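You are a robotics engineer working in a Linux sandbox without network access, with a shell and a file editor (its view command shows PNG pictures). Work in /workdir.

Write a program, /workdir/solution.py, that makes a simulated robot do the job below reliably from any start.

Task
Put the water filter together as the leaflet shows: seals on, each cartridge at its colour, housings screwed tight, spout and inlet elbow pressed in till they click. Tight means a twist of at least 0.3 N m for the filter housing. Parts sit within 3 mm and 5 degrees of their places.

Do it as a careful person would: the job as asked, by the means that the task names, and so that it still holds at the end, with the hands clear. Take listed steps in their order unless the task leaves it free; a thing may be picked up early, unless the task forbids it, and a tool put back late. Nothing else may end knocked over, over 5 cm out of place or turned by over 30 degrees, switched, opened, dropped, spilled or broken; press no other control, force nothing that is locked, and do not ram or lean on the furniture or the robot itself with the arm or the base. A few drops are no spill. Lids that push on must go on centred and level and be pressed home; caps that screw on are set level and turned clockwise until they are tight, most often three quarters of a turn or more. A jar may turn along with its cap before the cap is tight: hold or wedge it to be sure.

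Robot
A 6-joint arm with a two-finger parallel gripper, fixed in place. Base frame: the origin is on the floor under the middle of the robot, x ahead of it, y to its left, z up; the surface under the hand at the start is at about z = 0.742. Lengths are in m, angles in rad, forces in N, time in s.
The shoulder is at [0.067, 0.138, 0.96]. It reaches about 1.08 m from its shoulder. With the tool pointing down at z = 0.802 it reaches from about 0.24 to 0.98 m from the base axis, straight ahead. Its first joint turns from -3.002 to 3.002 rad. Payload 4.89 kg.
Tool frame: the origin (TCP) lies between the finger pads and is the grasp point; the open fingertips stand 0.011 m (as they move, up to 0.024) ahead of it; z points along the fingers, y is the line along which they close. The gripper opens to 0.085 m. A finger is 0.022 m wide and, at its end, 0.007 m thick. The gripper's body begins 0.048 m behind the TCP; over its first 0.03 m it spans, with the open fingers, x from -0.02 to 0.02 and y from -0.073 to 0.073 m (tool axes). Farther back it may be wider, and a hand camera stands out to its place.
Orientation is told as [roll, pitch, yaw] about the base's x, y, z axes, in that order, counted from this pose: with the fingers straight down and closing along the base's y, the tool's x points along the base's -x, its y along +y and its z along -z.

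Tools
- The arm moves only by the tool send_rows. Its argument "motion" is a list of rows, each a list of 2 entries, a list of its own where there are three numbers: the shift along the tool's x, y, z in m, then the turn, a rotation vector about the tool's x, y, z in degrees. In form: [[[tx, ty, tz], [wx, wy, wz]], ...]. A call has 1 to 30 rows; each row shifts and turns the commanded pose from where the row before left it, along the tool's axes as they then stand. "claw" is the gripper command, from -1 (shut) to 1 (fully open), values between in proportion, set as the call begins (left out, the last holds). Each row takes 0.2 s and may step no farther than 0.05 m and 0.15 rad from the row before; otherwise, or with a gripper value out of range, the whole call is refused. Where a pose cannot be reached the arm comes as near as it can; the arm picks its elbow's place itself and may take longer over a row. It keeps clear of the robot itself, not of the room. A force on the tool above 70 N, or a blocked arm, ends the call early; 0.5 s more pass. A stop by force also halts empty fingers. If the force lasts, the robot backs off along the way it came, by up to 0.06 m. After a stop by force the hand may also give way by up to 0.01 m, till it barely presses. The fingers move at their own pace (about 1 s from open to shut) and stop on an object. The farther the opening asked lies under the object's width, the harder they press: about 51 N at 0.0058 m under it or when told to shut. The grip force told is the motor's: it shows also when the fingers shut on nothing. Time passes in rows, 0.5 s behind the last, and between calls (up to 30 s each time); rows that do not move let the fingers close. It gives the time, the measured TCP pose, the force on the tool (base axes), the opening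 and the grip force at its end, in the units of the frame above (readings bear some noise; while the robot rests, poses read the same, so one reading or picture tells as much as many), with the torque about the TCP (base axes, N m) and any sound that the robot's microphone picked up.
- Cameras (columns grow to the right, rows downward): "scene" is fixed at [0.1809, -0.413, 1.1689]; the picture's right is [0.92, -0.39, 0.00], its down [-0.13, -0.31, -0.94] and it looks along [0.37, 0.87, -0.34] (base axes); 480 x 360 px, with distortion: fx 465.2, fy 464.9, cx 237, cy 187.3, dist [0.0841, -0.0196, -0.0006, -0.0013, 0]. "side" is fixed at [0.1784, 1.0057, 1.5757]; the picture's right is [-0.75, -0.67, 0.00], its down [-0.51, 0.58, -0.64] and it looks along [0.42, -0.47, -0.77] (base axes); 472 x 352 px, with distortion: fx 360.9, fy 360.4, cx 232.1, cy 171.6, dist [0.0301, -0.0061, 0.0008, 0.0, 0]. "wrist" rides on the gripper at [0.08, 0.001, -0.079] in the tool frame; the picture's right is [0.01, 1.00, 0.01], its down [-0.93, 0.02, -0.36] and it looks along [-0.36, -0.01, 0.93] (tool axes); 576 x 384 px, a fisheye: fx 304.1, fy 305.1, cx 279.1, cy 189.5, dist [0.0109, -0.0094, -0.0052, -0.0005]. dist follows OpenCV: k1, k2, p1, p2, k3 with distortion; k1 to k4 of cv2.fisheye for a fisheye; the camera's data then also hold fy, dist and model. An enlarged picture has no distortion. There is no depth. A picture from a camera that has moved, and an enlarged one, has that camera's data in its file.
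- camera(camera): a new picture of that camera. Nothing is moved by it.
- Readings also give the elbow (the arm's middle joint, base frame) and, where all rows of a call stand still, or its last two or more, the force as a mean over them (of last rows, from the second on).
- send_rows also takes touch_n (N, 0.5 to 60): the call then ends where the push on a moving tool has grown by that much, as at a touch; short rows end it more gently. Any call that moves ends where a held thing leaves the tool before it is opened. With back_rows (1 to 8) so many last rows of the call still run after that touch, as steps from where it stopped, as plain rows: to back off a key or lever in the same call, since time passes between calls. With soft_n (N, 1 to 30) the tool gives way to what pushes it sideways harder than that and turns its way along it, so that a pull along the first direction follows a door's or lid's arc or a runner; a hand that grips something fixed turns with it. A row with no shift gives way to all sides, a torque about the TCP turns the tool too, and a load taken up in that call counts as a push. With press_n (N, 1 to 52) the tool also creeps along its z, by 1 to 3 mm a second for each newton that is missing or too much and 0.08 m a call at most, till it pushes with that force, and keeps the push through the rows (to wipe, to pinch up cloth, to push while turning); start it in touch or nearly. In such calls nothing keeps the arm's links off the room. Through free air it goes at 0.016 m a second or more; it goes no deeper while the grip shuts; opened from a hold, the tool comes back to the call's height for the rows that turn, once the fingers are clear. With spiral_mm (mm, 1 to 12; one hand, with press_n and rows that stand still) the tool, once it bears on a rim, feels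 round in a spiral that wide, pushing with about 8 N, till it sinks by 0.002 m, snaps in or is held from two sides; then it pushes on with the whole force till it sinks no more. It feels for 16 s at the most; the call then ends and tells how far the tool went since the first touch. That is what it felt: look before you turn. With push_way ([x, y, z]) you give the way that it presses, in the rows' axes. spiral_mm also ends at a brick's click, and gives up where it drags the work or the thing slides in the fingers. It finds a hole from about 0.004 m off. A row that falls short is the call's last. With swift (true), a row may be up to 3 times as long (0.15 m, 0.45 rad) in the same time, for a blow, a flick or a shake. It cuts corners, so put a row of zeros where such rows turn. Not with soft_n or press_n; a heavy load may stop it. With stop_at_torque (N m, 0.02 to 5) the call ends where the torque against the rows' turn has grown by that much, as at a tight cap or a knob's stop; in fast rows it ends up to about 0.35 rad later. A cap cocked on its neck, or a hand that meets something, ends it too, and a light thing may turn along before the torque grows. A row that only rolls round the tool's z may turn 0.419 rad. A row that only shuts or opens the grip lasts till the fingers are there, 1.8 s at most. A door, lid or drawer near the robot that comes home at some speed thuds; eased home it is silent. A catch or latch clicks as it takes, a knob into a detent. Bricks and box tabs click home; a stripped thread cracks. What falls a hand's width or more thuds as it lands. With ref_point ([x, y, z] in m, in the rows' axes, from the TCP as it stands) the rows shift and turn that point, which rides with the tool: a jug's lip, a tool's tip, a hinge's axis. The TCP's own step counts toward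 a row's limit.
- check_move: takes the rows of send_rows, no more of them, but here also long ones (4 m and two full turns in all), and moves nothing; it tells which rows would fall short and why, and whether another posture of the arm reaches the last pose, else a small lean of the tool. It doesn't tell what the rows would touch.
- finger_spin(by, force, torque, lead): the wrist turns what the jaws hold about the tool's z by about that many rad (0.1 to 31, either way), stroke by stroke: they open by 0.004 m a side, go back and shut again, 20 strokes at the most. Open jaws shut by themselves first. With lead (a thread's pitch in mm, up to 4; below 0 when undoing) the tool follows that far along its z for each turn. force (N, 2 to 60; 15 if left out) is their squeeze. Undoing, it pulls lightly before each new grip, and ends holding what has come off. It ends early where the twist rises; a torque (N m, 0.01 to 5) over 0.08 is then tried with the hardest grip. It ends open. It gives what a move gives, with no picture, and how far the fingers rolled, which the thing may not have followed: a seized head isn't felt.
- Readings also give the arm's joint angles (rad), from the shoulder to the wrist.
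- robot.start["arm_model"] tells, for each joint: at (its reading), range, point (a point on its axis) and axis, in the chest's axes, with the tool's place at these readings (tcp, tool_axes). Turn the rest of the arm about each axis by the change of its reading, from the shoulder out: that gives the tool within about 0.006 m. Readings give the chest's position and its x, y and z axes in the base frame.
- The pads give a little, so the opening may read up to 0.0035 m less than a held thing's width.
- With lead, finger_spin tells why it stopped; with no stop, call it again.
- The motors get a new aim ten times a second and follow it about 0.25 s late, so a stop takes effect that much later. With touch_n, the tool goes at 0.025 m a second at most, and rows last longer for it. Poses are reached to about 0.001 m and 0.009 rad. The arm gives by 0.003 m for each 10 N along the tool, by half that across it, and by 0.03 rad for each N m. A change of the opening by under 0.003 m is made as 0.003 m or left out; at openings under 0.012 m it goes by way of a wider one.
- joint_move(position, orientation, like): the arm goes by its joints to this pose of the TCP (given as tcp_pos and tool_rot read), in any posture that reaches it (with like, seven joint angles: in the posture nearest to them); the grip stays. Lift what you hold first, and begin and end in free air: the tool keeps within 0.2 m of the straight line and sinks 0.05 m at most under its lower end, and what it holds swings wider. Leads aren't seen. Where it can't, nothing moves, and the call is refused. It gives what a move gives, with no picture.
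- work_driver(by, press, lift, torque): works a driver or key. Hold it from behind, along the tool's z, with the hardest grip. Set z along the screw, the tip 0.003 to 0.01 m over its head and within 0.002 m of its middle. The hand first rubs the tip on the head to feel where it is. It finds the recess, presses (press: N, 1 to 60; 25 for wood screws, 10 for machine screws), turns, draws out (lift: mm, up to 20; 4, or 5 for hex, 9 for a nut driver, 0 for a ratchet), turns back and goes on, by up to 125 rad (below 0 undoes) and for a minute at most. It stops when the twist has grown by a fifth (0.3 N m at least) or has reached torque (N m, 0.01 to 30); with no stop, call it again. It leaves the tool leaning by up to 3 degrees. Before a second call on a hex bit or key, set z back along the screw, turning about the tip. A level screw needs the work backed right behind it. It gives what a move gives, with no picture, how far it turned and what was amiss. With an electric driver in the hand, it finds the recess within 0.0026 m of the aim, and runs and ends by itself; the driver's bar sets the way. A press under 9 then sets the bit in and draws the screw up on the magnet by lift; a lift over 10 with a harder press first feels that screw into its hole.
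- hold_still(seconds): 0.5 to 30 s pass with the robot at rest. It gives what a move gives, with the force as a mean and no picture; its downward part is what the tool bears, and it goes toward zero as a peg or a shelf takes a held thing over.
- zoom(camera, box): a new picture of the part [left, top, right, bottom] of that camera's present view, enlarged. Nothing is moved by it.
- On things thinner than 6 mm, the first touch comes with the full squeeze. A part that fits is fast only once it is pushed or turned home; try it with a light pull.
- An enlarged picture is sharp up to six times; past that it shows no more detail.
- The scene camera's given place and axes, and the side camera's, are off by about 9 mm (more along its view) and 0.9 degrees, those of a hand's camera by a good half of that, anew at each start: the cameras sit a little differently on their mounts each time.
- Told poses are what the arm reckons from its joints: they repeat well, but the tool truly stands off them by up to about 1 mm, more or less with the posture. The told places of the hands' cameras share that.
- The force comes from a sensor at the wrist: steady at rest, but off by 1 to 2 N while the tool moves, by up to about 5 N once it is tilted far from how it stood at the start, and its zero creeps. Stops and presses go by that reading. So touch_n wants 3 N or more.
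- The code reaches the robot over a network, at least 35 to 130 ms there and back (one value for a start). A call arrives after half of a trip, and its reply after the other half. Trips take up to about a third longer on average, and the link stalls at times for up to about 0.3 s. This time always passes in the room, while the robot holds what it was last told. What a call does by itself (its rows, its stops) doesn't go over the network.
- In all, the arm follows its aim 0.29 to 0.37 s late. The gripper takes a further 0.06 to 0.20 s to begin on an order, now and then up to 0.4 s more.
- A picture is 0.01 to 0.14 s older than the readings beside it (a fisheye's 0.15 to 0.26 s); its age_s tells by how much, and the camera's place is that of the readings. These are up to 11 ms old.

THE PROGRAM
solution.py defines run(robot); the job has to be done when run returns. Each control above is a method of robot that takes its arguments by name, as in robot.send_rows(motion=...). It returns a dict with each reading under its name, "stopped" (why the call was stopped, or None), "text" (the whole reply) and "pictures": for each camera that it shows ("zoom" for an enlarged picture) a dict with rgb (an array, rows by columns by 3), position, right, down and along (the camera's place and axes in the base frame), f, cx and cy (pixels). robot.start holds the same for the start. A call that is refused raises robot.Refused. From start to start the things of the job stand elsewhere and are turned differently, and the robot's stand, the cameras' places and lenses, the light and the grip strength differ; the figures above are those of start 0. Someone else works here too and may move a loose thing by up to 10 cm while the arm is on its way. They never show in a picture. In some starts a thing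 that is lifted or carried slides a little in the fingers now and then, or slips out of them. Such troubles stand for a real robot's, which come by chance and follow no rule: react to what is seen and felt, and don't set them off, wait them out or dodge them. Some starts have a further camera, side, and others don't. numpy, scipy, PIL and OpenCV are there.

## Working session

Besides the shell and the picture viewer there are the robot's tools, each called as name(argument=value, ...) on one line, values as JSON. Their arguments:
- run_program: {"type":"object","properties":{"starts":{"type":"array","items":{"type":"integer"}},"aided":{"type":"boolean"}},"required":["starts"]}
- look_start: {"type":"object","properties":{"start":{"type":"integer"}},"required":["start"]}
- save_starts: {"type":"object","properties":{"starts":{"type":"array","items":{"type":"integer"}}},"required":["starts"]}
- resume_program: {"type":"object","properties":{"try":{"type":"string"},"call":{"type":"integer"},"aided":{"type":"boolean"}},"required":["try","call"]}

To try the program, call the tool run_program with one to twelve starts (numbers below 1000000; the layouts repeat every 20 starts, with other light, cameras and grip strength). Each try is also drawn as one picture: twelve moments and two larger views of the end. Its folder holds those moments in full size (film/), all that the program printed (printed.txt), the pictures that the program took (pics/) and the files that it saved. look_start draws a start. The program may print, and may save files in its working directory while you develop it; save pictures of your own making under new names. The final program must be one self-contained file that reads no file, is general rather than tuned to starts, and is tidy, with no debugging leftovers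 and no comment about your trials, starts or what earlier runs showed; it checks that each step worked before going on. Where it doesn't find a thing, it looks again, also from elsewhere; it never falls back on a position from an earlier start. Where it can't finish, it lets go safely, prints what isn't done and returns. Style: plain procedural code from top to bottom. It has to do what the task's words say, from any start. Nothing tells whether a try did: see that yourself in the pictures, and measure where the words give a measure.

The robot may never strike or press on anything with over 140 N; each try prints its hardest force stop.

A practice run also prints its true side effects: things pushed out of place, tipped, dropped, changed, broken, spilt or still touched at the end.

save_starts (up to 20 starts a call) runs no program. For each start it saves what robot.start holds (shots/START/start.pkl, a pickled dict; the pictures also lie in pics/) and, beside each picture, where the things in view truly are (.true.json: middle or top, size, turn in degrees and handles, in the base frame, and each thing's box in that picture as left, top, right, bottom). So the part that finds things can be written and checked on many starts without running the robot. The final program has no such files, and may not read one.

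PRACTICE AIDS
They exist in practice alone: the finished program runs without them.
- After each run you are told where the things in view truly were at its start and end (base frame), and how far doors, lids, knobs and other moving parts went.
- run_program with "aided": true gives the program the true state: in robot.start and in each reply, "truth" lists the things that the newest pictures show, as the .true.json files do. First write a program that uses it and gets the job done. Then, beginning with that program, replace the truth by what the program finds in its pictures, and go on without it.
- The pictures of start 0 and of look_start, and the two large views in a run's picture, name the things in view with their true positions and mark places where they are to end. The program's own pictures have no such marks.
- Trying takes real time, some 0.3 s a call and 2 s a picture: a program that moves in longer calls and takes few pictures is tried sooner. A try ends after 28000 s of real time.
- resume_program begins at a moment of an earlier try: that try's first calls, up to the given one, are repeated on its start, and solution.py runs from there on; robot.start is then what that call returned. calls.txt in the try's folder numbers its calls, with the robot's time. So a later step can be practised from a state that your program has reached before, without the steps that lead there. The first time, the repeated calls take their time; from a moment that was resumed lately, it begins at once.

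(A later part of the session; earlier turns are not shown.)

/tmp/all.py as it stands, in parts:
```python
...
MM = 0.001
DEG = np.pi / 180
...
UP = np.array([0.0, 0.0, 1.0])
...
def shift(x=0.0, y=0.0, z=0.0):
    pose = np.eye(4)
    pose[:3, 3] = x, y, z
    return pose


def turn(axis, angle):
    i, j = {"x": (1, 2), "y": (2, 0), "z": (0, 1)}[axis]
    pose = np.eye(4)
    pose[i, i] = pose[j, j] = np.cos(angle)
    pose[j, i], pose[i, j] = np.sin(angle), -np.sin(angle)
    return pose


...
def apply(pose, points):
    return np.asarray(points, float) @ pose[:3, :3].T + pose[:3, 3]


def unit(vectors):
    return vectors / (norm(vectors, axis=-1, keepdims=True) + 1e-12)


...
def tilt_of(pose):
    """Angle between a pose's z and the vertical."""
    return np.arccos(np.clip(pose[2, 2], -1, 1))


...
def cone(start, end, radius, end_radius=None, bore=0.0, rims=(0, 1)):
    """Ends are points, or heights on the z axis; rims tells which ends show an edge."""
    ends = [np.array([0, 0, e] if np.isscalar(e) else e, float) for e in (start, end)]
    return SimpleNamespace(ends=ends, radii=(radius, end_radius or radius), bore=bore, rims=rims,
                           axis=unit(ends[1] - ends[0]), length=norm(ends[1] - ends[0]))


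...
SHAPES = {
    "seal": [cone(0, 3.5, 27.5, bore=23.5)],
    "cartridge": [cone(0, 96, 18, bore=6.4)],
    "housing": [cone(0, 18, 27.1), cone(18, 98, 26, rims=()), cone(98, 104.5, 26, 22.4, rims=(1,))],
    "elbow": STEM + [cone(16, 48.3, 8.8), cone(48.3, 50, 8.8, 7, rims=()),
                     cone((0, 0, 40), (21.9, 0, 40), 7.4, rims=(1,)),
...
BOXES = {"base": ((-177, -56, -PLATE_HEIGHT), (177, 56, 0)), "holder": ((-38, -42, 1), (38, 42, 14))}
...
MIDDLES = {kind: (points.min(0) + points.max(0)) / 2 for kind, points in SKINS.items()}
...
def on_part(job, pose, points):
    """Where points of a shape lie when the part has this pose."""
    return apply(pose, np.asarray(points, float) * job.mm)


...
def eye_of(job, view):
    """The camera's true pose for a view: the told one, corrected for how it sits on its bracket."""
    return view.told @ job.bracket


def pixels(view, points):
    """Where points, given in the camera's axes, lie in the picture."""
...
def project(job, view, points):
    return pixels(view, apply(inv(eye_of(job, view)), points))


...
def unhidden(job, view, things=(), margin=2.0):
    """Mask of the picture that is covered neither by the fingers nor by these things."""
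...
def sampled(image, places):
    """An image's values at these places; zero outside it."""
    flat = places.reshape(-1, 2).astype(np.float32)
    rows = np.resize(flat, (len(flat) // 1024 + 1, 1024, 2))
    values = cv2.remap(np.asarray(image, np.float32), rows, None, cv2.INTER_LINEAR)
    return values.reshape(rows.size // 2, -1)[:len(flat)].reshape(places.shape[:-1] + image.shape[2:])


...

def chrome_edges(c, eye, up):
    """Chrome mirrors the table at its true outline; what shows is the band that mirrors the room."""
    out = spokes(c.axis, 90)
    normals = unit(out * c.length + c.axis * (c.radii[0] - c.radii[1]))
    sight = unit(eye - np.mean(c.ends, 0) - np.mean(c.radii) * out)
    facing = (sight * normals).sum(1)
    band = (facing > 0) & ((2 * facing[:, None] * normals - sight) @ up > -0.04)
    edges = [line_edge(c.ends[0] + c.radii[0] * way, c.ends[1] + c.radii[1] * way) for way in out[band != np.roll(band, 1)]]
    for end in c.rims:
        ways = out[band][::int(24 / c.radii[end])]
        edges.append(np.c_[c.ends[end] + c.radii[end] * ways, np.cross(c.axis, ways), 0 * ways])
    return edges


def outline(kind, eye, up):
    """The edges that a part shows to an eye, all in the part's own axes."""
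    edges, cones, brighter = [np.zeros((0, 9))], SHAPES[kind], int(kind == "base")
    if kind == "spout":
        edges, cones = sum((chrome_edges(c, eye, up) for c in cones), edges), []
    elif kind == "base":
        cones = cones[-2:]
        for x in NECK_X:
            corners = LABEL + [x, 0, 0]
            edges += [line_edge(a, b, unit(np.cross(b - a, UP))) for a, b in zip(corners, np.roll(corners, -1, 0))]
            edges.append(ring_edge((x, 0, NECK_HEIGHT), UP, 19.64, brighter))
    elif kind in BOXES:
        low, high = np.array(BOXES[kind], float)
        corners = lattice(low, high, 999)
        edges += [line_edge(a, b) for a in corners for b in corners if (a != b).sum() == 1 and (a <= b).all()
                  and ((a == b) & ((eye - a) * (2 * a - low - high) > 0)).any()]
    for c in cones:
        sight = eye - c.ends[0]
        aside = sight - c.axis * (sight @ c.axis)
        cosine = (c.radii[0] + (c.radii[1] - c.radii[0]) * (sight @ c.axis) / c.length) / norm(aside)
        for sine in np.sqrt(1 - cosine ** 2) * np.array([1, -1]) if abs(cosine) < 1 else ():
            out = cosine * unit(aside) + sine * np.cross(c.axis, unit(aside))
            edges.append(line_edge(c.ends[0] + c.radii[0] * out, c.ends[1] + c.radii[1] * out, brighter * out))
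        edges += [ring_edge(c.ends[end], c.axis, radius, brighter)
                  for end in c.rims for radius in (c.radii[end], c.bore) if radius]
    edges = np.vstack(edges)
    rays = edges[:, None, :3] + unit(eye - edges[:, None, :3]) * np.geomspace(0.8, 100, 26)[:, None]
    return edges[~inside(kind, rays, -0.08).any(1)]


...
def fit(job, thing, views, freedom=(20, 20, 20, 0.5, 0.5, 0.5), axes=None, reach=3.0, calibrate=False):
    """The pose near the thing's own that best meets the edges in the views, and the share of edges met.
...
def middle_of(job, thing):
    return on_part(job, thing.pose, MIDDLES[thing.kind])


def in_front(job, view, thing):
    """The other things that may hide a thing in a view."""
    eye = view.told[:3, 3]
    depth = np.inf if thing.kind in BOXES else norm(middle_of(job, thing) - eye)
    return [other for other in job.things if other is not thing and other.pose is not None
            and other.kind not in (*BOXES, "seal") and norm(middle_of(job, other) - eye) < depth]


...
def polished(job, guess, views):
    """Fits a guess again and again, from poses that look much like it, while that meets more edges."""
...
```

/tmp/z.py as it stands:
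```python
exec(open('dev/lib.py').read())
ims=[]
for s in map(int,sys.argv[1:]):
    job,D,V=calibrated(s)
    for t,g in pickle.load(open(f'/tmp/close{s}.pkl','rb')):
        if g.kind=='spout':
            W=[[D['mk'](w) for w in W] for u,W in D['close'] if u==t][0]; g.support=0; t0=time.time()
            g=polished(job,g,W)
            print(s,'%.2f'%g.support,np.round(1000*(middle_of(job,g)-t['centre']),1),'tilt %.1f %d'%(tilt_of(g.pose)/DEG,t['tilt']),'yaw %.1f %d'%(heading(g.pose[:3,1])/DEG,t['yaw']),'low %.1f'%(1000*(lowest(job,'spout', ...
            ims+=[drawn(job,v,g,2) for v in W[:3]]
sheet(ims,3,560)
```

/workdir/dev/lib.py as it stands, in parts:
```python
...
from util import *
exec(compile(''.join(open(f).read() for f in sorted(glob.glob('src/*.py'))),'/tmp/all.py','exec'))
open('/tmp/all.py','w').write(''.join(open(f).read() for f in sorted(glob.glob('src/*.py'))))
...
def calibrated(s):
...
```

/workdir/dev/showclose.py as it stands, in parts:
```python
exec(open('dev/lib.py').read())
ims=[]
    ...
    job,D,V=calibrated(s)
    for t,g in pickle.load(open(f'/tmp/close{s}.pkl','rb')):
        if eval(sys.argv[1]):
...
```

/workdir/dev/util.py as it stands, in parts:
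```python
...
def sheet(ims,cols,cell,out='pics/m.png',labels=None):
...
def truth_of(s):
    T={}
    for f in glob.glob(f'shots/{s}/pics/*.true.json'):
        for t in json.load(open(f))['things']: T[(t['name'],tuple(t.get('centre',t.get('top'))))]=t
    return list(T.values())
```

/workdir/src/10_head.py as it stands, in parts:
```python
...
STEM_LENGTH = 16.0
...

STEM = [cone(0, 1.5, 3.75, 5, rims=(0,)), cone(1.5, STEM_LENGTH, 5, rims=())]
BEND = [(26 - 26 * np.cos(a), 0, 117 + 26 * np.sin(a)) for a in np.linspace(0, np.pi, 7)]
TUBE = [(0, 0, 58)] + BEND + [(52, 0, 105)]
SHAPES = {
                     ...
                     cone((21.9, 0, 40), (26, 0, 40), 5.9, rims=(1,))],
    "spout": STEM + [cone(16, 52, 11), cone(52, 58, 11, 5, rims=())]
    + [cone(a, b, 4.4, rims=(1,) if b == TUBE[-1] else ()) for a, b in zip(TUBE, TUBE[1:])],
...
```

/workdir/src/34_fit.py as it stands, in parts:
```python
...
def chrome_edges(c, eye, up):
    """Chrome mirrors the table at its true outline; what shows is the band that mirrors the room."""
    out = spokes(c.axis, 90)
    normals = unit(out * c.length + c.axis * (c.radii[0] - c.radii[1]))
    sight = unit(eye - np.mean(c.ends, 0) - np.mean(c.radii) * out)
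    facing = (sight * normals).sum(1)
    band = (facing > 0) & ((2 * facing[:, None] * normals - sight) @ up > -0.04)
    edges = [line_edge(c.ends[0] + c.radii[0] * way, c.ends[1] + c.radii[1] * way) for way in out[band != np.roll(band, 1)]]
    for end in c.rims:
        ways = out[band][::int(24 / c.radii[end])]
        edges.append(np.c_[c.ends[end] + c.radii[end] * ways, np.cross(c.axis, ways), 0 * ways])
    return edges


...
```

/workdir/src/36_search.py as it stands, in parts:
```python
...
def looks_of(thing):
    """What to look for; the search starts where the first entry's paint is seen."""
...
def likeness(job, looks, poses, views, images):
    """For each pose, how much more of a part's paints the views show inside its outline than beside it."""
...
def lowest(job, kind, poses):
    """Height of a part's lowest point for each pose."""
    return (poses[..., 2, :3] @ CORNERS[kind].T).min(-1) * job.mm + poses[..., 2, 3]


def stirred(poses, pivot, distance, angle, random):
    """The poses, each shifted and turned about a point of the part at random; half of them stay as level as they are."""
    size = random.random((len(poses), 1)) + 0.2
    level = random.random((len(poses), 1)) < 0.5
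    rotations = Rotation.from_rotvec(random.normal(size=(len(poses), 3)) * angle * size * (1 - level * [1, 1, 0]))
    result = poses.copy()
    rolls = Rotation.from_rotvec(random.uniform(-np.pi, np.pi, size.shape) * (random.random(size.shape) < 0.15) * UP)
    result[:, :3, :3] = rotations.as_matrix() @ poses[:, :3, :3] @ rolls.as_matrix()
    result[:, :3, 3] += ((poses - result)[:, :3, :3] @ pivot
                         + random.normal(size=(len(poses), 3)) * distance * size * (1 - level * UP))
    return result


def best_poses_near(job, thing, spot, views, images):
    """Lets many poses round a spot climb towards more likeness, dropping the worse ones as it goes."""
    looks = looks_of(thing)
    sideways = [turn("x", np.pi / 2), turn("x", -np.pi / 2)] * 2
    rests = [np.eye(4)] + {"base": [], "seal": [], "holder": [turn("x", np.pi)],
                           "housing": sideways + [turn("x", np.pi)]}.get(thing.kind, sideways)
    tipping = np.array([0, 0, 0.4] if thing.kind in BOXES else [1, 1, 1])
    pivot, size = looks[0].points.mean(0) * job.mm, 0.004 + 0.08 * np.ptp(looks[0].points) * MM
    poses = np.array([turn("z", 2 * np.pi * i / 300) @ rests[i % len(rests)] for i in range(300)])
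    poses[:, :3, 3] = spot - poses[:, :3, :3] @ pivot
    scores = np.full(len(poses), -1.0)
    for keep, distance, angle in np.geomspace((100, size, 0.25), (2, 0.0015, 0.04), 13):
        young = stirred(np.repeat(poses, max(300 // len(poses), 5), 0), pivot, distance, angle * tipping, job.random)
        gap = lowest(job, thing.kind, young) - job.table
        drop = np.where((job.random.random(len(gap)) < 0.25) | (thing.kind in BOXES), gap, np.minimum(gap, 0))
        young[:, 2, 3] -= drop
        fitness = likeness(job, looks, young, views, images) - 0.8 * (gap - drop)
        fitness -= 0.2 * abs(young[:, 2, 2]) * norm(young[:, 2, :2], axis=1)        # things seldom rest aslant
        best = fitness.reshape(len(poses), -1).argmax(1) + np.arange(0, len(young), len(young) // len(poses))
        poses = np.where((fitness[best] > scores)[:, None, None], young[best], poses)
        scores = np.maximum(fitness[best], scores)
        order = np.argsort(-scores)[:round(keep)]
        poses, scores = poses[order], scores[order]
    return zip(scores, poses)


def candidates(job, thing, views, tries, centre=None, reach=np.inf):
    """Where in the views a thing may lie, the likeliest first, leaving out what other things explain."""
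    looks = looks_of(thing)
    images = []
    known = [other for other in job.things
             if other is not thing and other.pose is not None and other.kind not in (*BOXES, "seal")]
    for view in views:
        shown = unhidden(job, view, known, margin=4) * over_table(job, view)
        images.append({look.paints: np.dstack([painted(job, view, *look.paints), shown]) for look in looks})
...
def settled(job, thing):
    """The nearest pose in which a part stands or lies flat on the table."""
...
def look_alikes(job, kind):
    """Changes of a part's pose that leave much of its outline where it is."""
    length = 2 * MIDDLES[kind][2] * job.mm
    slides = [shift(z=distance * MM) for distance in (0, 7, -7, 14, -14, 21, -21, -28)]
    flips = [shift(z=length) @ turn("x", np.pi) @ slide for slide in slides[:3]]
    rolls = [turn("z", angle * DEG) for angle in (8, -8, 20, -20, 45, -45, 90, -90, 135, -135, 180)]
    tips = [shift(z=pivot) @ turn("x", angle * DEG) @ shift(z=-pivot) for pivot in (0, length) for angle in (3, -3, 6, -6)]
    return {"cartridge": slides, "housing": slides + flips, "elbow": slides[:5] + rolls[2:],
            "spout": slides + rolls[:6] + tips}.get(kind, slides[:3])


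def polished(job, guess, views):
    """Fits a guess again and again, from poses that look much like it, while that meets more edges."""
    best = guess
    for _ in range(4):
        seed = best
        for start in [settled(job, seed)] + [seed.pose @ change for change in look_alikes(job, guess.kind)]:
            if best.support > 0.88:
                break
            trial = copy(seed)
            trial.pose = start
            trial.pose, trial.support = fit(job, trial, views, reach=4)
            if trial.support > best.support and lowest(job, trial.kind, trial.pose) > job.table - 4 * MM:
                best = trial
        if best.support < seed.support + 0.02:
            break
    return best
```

View /workdir/pics/m.png

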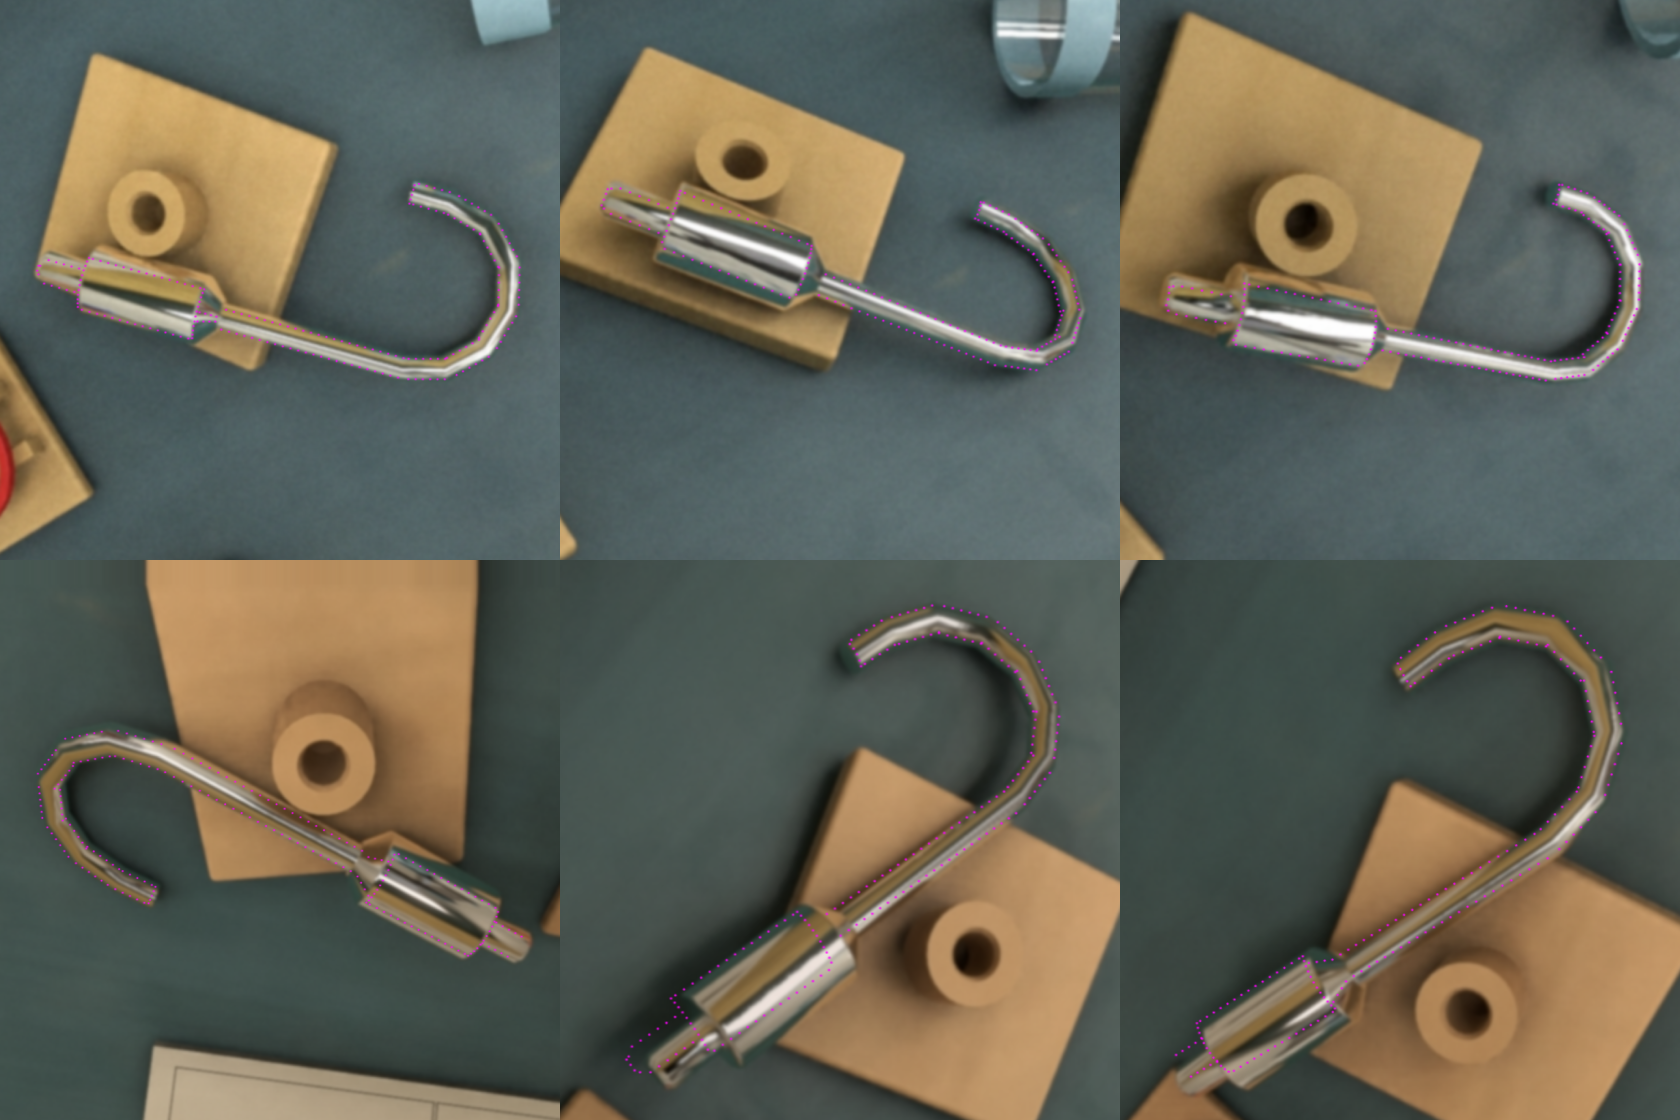

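```bash
cd /workdir && python - <<'EOF'
f='src/36_search.py'; s=open(f).read()
a=s.index('def stirred'); b=s.index('def candidates')
s=s[:a]+'''def stirred(poses, pivot, distance, angle, random):
    """The poses, each shifted and turned about a point of the part at random; half of them stay as level as they are."""
    size = random.random((len(poses), 1)) + 0.2
    level = random.random((len(poses), 1)) < 0.5
    rotations = Rotation.from_rotvec(random.normal(size=(len(poses), 3)) * angle * size * (1 - level * [1, 1, 0]))
    result = poses.copy()
    result[:, :3, :3] = rotations.as_matrix() @ poses[:, :3, :3]
    result[:, :3, 3] += ((poses - result)[:, :3, :3] @ pivot
                         + random.normal(size=(len(poses), 3)) * distance * size * (1 - level * UP))
    return result


def climb(job, poses, pivot, first, last, rate):
    """Lets many poses climb towards a better rating, dropping the worse ones as it goes.

    first and last tell how many poses a round keeps and how far it shifts and turns them.
    rate gives back the poses, which it may amend, and their ratings.
    """
    scores = np.full(len(poses), -np.inf)
    for keep, distance, angle in np.geomspace(first, last, 13):
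        young = np.repeat(poses, max(300 // len(poses), 5), 0)
        young, fitness = rate(stirred(young, pivot, distance, angle, job.random))
        best = fitness.reshape(len(poses), -1).argmax(1) + np.arange(0, len(young), len(young) // len(poses))
        poses = np.where((fitness[best] > scores)[:, None, None], young[best], poses)
        scores = np.maximum(fitness[best], scores)
        order = np.argsort(-scores)[:round(keep)]
        poses, scores = poses[order], scores[order]
    return scores, poses


def likeliest_poses(job, thing, spot, views, images):
    """The poses round a spot in which a part best matches the paints in the views, with their likeness."""
    looks = looks_of(thing)
    sideways = [turn("x", np.pi / 2), turn("x", -np.pi / 2)] * 2
    rests = [np.eye(4)] + {"base": [], "seal": [], "holder": [turn("x", np.pi)],
                           "housing": sideways + [turn("x", np.pi)]}.get(thing.kind, sideways)
    pivot, size = looks[0].points.mean(0) * job.mm, 0.004 + 0.08 * np.ptp(looks[0].points) * MM

    def rate(poses):
        chance = job.random.random((3, len(poses), 1))
        if thing.kind in BOXES:
            poses[:, :3, 2] = np.sign(poses[:, :3, 2] * UP)
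            poses[:, :3, 0] = unit(poses[:, :3, 0] * (1 - UP))
            poses[:, :3, 1] = np.cross(poses[:, :3, 2], poses[:, :3, 0])
        else:
            poses[:, :3, :3] @= Rotation.from_rotvec(2 * np.pi * chance[0] * (chance[1] < 0.15) * UP).as_matrix()
        gap = lowest(job, thing.kind, poses) - job.table
        drop = np.where((chance[2, :, 0] < 0.25) | (thing.kind in BOXES), gap, np.minimum(gap, 0))
        poses[:, 2, 3] -= drop
        aslant = abs(poses[:, 2, 2]) * norm(poses[:, 2, :2], axis=1)
        return poses, likeness(job, looks, poses, views, images) - 0.8 * (gap - drop) - 0.2 * aslant

    seeds = np.array([turn("z", 2 * np.pi * i / 300) @ rests[i % len(rests)] for i in range(300)])
    seeds[:, :3, 3] = spot - seeds[:, :3, :3] @ pivot
    return zip(*climb(job, seeds, pivot, (100, size, 0.1 if thing.kind in BOXES else 0.25), (2, 0.0015, 0.03), rate))


def along_edges(job, thing, views):
    """The pose within a centimetre or so of a thing's in which its outline runs along the most edges."""
    sights = []
    for view in views:
        across, down = (cv2.Sobel(view.rgb, -1, *order) / (8 * view.grain) for order in ((1, 0), (0, 1)))
        grain = np.stack([across ** 2, across * down, down ** 2], -1).mean(2)
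        grain *= (unhidden(job, view, in_front(job, view, thing)) / (4 + grain[..., 0] + grain[..., 2]))[..., None]
        eye = apply(inv(thing.pose), eye_of(job, view)[:3, 3]) / job.mm
        edges = outline(thing.kind, eye, thing.pose[2, :3])
        place, ahead = (project(job, view, on_part(job, thing.pose, edges[:, :3] + way)) for way in (0, edges[:, 3:6]))
        x, y = unit(ahead - place).T
        sights.append((view, edges[:, :3] * job.mm, np.c_[y * y - 0.25, -2 * x * y, x * x - 0.25],
                       cv2.GaussianBlur(grain, (0, 0), 0.6 * view.focal[0] / norm(eye))))

    def rate(poses):
        total = 0
        for view, points, weights, image in sights:
            local = inv(eye_of(job, view)) @ poses
            places = pixels(view, points @ local[:, :3, :3].transpose(0, 2, 1) + local[:, None, :3, 3])
            total += (sampled(image, places) * weights).sum((1, 2))
        return poses, total

    pivot = MIDDLES[thing.kind] * job.mm
    return climb(job, np.array([thing.pose] * 100), pivot, (100, 0.005, 0.08), (2, 0.0005, 0.01), rate)[1][0]


'''+s[b:]
s=s.replace("best_poses_near(","likeliest_poses(")
s=s.replace('''    tips = [shift(z=pivot) @ turn("x", angle * DEG) @ shift(z=-pivot) for pivot in (0, length) for angle in (3, -3, 6, -6)]
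''','').replace(" + rolls[:6] + tips"," + rolls[:6]")
s=s.replace("for start in [settled(job, seed)] + [seed.pose @ change for change in look_alikes(job, guess.kind)]:","starts = [seed.pose @ change for change in look_alikes(job, guess.kind)]\n        for start in [along_edges(job, seed, views), settled(job, seed)] + starts:")
open(f,'w').write(s)
EOF
sed -i 's/for v in W\[:3\]\]/for v in W[:2]]/; s/sheet(ims,3,560)/sheet(ims,6,300)/' /tmp/z.py; python /tmp/z.py 40 41 42 43 44 45 46 47 48
```

```text
40 0.82 [ 0.1 -0.1 -1.1] tilt 98.6 98 yaw -129.4 -130 low -1.6 4s
41 0.85 [ 4.   0.8 -1.4] tilt 3.6 0 yaw -85.6 -83 low 16.5 2s
42 0.71 [ 0.7 -1.9  0.2] tilt 86.9 85 yaw -141.5 -139 low 0.4 4s
43 0.68 [ 0.9 -0.8  0.4] tilt 85.1 83 yaw -66.1 -78 low 1.3 4s
44 0.69 [ 0.7  0.1 -0.1] tilt 102.0 100 yaw -100.3 -97 low -3.9 4s
45 0.65 [ 1.1  0.1 -2.6] tilt 94.8 97 yaw -70.2 -78 low -1.3 4s
46 0.76 [ 1.   0.6 -1.1] tilt 83.2 82 yaw 44.9 48 low -0.3 4s
47 0.84 [-0.5  0.4 -0.8] tilt 99.9 100 yaw -16.0 -19 low -1.6 4s
48 0.78 [-0.4 -0.1 -1.3] tilt 96.2 95 yaw -85.9 -90 low 10.0 4s
```

```bash
cd /workdir && cat > /tmp/z3.py <<'EOF'
exec(open('dev/lib.py').read().replace("'/tmp/all.py','exec'","'/tmp/all.py','exec'"))
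src=open('src/34_fit.py').read(); exec(src[src.index('def chrome_edges'):src.index('def outline')].replace('-0.04','HOR'))
HOR=-.04
C=[]
for s in (40,42,43,44,45,46,47,48):
    job,D,V=calibrated(s)
    for t,g in pickle.load(open(f'/tmp/close{s}.pkl','rb')):
        if g.kind=='spout':
            W=[[D['mk'](w) for w in W] for u,W in D['close'] if u==t][0]; g.support=0; job.overview=[]
            C.append([job,polished(job,g,W),W,t])
P=dict(r=4.4,R=26,top=117,end=105,br=11,b1=52,hor=-.04,sr=5)
def setp(P):
    global HOR; HOR=P['hor']; R=P['R']
    T=[(0,0,P['b1']+6)]+[(R-R*np.cos(a),0,P['top']+R*np.sin(a)) for a in np.linspace(0,np.pi,7)]+[(2*R,0,P['end'])]
    SHAPES['spout']=[cone(0,1.5,P['sr']-1.25,P['sr'],rims=(0,)),cone(1.5,16,P['sr'],rims=())]+[cone(16,P['b1'],P['br']),cone(P['b1'],P['b1']+6,P['br'],5,rims=())]+[cone(a,b,P['r'],rims=(1,) if b==T[-1] else ()) for a,b in zip(T,T[1:])]
def ev(P,keep=False):
    setp(P); r=[]
    for c in C:
        p,s=fit(c[0],c[1],c[2],reach=0); r.append(s)
        if keep: c[1].pose=p
    return np.mean(r)
for it in range(2):
  for k,d in dict(r=.3,R=.5,top=.7,end=.7,br=.3,b1=.5,hor=.06,sr=.3).items():
    v=[P[k]+d*i for i in (-2,-1,0,1,2)]; r=[ev({**P,k:x}) for x in v]; P[k]=v[int(np.argmax(r))]; ev(P,True); print(k,np.round(v,2),np.round(r,3))
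for job,g,W,t in C:
    g.support=0; g=polished(job,g,W)
    print('%.2f'%g.support,np.round(1000*(middle_of(job,g)-t['centre']),1),'tilt %.1f %d'%(tilt_of(g.pose)/DEG,t['tilt']),'low %.1f'%(1000*(lowest(job,'spout',g.pose)-job.table)))
EOF
python /tmp/z3.py
```

```text
r [3.8 4.1 4.4 4.7 5. ] [0.716 0.724 0.725 0.689 0.663]
R [25.  25.5 26.  26.5 27. ] [0.71  0.718 0.734 0.694 0.693]
top [115.6 116.3 117.  117.7 118.4] [0.729 0.733 0.733 0.705 0.685]
end [103.6 104.3 105.  105.7 106.4] [0.723 0.733 0.73  0.714 0.714]
br [10.4 10.7 11.  11.3 11.6] [0.713 0.724 0.729 0.74  0.732]
b1 [51.  51.5 52.  52.5 53. ] [0.706 0.728 0.74  0.734 0.729]
hor [-0.16 -0.1  -0.04  0.02  0.08] [0.694 0.722 0.739 0.731 0.723]
sr [4.4 4.7 5.  5.3 5.6] [0.73  0.734 0.741 0.741 0.735]
r [3.8 4.1 4.4 4.7 5. ] [0.712 0.731 0.74  0.7   0.671]
R [25.  25.5 26.  26.5 27. ] [0.721 0.738 0.74  0.694 0.697]
top [115.6 116.3 117.  117.7 118.4] [0.74  0.75  0.738 0.688 0.691]
end [102.9 103.6 104.3 105.  105.7] [0.735 0.745 0.75  0.74  0.732]
br [10.7 11.  11.3 11.6 11.9] [0.734 0.744 0.75  0.737 0.725]
b1 [51.  51.5 52.  52.5 53. ] [0.736 0.747 0.749 0.743 0.733]
hor [-0.16 -0.1  -0.04  0.02  0.08] [0.693 0.722 0.749 0.759 0.741]
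sr [4.7 5.  5.3 5.6 5.9] [0.748 0.75  0.762 0.755 0.746]
0.81 [-0.3 -0.1 -1.1] tilt 98.2 98 low -1.1
0.75 [ 0.5 -1.5 -0.4] tilt 86.4 85 low -0.4
0.70 [ 1.3 -0.8 -0.3] tilt 86.3 83 low 2.0
0.75 [ 0.6 -0.1 -1.4] tilt 100.6 100 low -3.5
0.76 [ 0.2 -0.3 -1.1] tilt 96.4 97 low -1.6
0.78 [ 0.9  0.2 -2.1] tilt 83.0 82 low -0.6
0.85 [-0.3  0.3 -0.9] tilt 99.5 100 low -1.3
0.79 [-0.1 -0.2 -1.5] tilt 95.8 95 low 10.2
```

```bash
cd /workdir && python - <<'EOF'
f='src/10_head.py'; s=open(f).read()
s=s.replace("(26 - 26 * np.cos(a), 0, 117 + 26 * np.sin(a))","(25.9 * (1 - np.cos(a)), 0, 116.4 + 25.9 * np.sin(a))").replace("[(52, 0, 105)]","[(51.8, 0, 104.4)]")
s=s.replace("cone(16, 52, 11), cone(52, 58, 11, 5","cone(16, 52, 11.2), cone(52, 58, 11.2, 5").replace("cone(0, 1.5, 3.75, 5, rims=(0,)), cone(1.5, STEM_LENGTH, 5, rims","cone(0, 1.5, 3.9, 5.1, rims=(0,)), cone(1.5, STEM_LENGTH, 5.1, rims")
open(f,'w').write(s)
f='src/34_fit.py'; s=open(f).read()
s=s.replace("@ up > -0.04)","@ up > 0)")
open(f,'w').write(s)
EOF
grep -l stop_at_torque runs/*/solution.py; for r in 013 016; do echo == $r; sed -n '/^def run/,$p' runs/${r}_start0/solution.py | cut -c1-260; cut -c1-330 runs/${r}_start0/printed.txt | head -24; done
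```

```text
runs/009_start0/solution.py
runs/010_start0/solution.py
runs/011_start0/solution.py
runs/012_start0/solution.py
runs/013_start0/solution.py
runs/014_start0/solution.py
== 013
def run(robot):
    job=mkjob(robot); T=lambda k,p:(job.things.append(SimpleNamespace(kind=k,pose=p)),job.things[-1])[1]
    T('base',BASE); T('cartridge',shift(.424,.643,.742)); T('cartridge',shift(.656,.789,.742)); T('housing',lying((.49503,.26269,.7694),np.arctan2(-.742,.671)))
    sp=T('spout',shift(.6396,.0864,.7742)@twist(SPR)); el=T('elbow',shift(.78852,.66406,.7508)@twist(ELR))
    job.clutter=apply(shift(.86,.56,.742)@turn('y',.6),lattice((0,-.2,0),(0,.2,.29),.015))
    def pick(th,gs,cost):
        tree=obstacles(job,th); sc=[min(pick_clearance(job,tree,th.pose,g),.01)-.002*cost(g) for g in gs]; g=gs[np.argmax(sc)]; G=th.pose@g.pose
        print('score',max(sc),tilt_of(G@FINGERS_DOWN)/DEG,tilt_of(g.pose@FINGERS_DOWN)/DEG)
        travel(job,G@shift(z=-.06),g.opening); settle(job,G); set_fingers(job,0); say(job,'picked'); job.load,job.grasp=th,g.pose; slide(job,above(G,.03)); return g
    def insert(th,g,x,az):
        Q=BASE@shift(x*MM,0,.018); lean=heading(-g.pose[:3,2]); Q=Q@turn('z',az-lean); P=Q@g.pose
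        travel(job,above(P,.03)); settle(job,above(P,.006)); zoom0(job,(Q@shift(z=.015))[:3,3],.035)
        slide(job,above(P,-.016),step=.002,touch_n=4); say(job,f'touch {P[2,3]}')
        way=(job.tool[:3,:3].T@[0,0,-1]).tolist()
        slide(job,job.tool,rest=8,press_n=5,push_way=way); say(job,'press5')
        set_fingers(job,g.opening); job.load=None; th.pose=Q; slide(job,job.tool@shift(z=-.06)); zoom0(job,(Q@shift(z=.015))[:3,3],.05,'scene')
        return job.tool@shift(z=.06)@inv(g.pose)
    camside=lambda g:abs(tilt_of(g.pose@FINGERS_DOWN)-.78)+100*(g.pose[2,0]>0)
    Q=BASE@shift(-.1499,0,.005)@turn('z',-2.3+np.pi/2); el.pose=Q
    G=shift(*(Q@shift(z=.038+fingertip(.018)))[:3,3])@turn('z',heading(Q[:3,0])+np.pi)@FINGERS_DOWN
    travel(job,above(G,.05),.03); settle(job,G); set_fingers(job,0); say(job,'regrip')
    slide(job,job.tool@turn('z',1.35)); say(job,'turned'); print('yaw off',wrapped(heading(Q[:3,0])-.35-heading(-BASE[:3,0]))/DEG)
    for f in (10,20,30,45):
        slide(job,job.tool,rest=8,press_n=f); say(job,f'press {f}')
    slide(job,job.tool,rest=6,press_n=1); slide(job,job.tool@turn('z',.35),stop_at_torque=.2); say(job,'turned'); slide(job,above(job.tool,.003),touch_n=5); say(job,'pull')
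    set_fingers(job,.03); slide(job,above(G,.06)); zoom0(job,(Q@shift(z=.015))[:3,3],.05,'scene')
    g=pick(sp,grasps_across(job,sp.pose,(0,0,38),inv(sp.pose)[:3,:3]@np.cross(sp.pose[:3,2],[0,0,1]),22,8,[-45,-40,-35,35,40,45])[:0]+grasps_across(job,sp.pose,(0,0,78),inv(sp.pose)[:3,:3]@np.cross(sp.pose[:3,2],[0,0,1]),8.8,6,[-45,-40,-35,35,40,45]),camside)
    Q=insert(sp,g,149.9,-.5)
    G=shift(*(Q@shift(z=.112+fingertip(.009)))[:3,3])@turn('z',heading(Q[:3,0]))@FINGERS_DOWN
    if abs(wrapped(heading(Q[:3,0])-.4))>1.57: G=G@turn('z',np.pi)
    travel(job,above(G,.05),.03); settle(job,G); set_fingers(job,0); say(job,'regrip')
    slide(job,job.tool@turn('z',wrapped(heading(Q[:3,0])-heading(-BASE[:3,1])))); say(job,'turned')
    for f in (10,20,30,45):
        slide(job,job.tool,rest=8,press_n=f); say(job,f'press {f}')
    slide(job,job.tool,rest=6,press_n=1); set_fingers(job,.03); slide(job,above(G,.06)); zoom0(job,(Q@shift(z=.015))[:3,3],.05,'scene')
SPR= [1.4873, -1.2783, -1.3545]
ELR= [-1.4048, 0.7647, -0.6456]
regrip [584.9 672.2 845.5] [-0.3, 0.1, 0.3] [0.01, -0.03, 0.0] 0.0177 
turned [585.2 672.1 845.6] [0.0, -0.8, -0.1] [-0.01, 0.03, 0.0] 0.0177 
yaw off 118.16618429033183
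press 10 [585.3 671.9 845.4] [-2.2, -2.5, 10.3] [-0.05, 0.07, 0.0] 0.0177 
press 20 [585.4 671.8 845.3] [-3.8, -3.7, 20.5] [-0.17, 0.19, 0.01] 0.0177 
press 30 [585.6 671.6 844. ] [-6.3, -6.3, 29.0] [-0.12, 0.14, 0.02] 0.0177 heard: snap
press 45 [585.6 671.7 838. ] [-7.7, -8.1, 40.0] [-0.17, 0.19, 0.03] 0.0177 
turned [585.2 671.5 837.8] [-0.8, 0.1, -0.2] [0.05, -0.03, -0.36] 0.0177 stopped in row 2: the torque grew by the amount asked
pull [585.1 671.6 837.7] [-1.5, 0.0, 0.1] [0.05, -0.06, -0.23] 0.0177 stopped in row 1: the force on the tool changed by as much as was asked
score -0.1903496998151881 45.00000000011542 54.708869773595445
picked [552.4  96.  781. ] [-2.6, -1.4, 6.4] [0.24, -0.14, 0.33] 0.0081 
touch 0.8819343444660348 [546.8 356.7 867.6] [-0.4, -0.7, 1.3] [0.04, -0.05, 0.02] 0.0081 stopped in row 12: the force on the tool changed by as much as was asked
press5 [546.8 356.3 867.5] [-0.5, -0.6, 3.6] [0.11, -0.1, -0.01] 0.0081 
regrip [558.2 373.7 915.4] [-0.1, -0.4, -0.2] [0.04, -0.05, 0.01] 0.0081 
turned [558.4 373.6 915.4] [-0.8, 0.0, 0.2] [-0.01, -0.1, 0.01] 0.0081 
press 10 [558.9 373.7 915.2] [-1.2, -0.5, 10.8] [-0.07, 0.17, 0.01] 0.0081 
press 20 [559.2 374.  915.1] [-2.8, -1.2, 21.0] [-0.09, 0.29, 0.0] 0.0081 
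press 30 [560.  373.5 914.4] [0.9, -1.9, 29.6] [-0.06, 0.27, 0.0] 0.0081 heard: snap
press 45 [560.  373.5 914.3] [-2.3, -3.3, 44.2] [-0.1, 0.27, -0.02] 0.0081 
== 016
def run(robot):
    job=mkjob(robot); P=shift(.57165,.52258,.8825)@turn('z',heading(-job.tool[:3,0]))@FINGERS_DOWN
    follow(job,[P@turn('z',a) for a in np.linspace(0,-5,15)[1:]]); P=P@turn('z',-5); settle(job,P); set_fingers(job,0); say(job,'grip')
    slide(job,P,rest=4,press_n=15); say(job,'press'); a=0
    for i in range(24):
        a+=.3 if job.reading['wrist_torque'][2]<.09 and a<1.1 else .1
        slide(job,above(P,job.tool[2,3]-P[2,3])@turn('z',a),turn_step=.051,rest=1,press_n=15); r=job.reading
        print('%.2f %.1f'%(job.joints[5],job.tool[2,3]*1000),np.round(r['ft_force']),r['wrist_torque'][2],[l for l in r['text'].split('\n') if 'heard' in l])
        if job.reading['wrist_torque'][2]>2.5: break
    set_fingers(job,.07); slide(job,above(job.tool,.05)); slide(job,above(job.tool,-.05),opening=0,touch_n=4); print(job.reading['stopped'],'###',job.reading['text'][-260:])
grip [571.7 522.5 882.9] [-0.3, 0.5, 0.5] [-0.04, -0.05, 0.01] 0.054 
press [571.7 522.5 882.9] [-3.5, -2.1, 15.9] [-0.04, 0.2, -0.01] 0.054 
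-2.22 882.8 [-4. -3. 15.] 0.05 []
-1.91 882.6 [-3.  0. 15.] 0.06 []
-1.61 882.5 [-3.  0. 15.] 0.07 []
-1.31 882.3 [-1. -0. 14.] 0.06 []
-1.21 882.0 [-4. -1. 14.] 0.06 []
-1.12 882.0 [-1. -0. 14.] 0.06 []
-1.01 881.9 [-1. -0. 15.] 0.05 []
-0.91 881.9 [ 1.  2. 14.] 0.05 []
-0.81 881.8 [ 3.  2. 14.] 0.07 []
-0.72 881.8 [ 4.  2. 16.] 0.09 []
-0.61 881.7 [ 5.  1. 16.] 0.19 []
-0.52 881.7 [ 5.  1. 14.] 0.26 []
-0.41 881.6 [ 6.  1. 14.] 0.34 []
-0.31 881.6 [ 8.  0. 16.] 0.4 []
-0.23 881.5 [ 7. -1. 16.] 0.71 []
-0.12 880.6 [ 4. -2. 14.] 0.89 []
-0.03 880.1 [ 5. -2. 15.] 1.54 []
0.10 878.9 [ 2. -2. 14.] 1.35 []
0.20 878.1 [ 0. -1. 13.] 1.11 []
0.30 877.2 [-1. -1. 13.] 0.73 []
0.39 876.6 [-1.  1. 13.] 0.55 []
0.46 876.3 [-4. -0. 15.] 1.37 []
```

```bash
cd /workdir && cat > /tmp/z4.py <<'EOF'
exec(open('dev/lib.py').read())
for s in (0,1,2,3,8,9,12):
    T=truth_of(s); R=[t for t in T if t['name']=='seal holder']; S=[t for t in T if t['name']=='housing seal']
    if R: R=R[0]; print(s,R['size'],R['foot_top_z'],[ (np.round(1000*apply(inv(shift(*R['centre'])@turn('z',R['yaw']*DEG)),t['centre'])).tolist(),t.get('tilt')) for t in S])
ims=[]
for s in (40,44,48):
    job,D,V=calibrated(s)
    for t,W in D['close']:
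        if t['name']=='housing seal': ims+=[w[0]['rgb'] for w in W]
sheet(ims,6,300)
EOF
python /tmp/z4.py
```

```text
2 [0.213, 0.072, 0.016] [0.742, 0.758] [([-72.0, -1.0, 10.0], 0), ([0.0, -0.0, 10.0], 0), ([71.0, 1.0, 10.0], 0)]
8 [0.224, 0.065, 0.015] [0.74, 0.755] [([-75.0, 0.0, 10.0], 0), ([0.0, 0.0, 10.0], 0), ([75.0, -0.0, 10.0], 0)]
```

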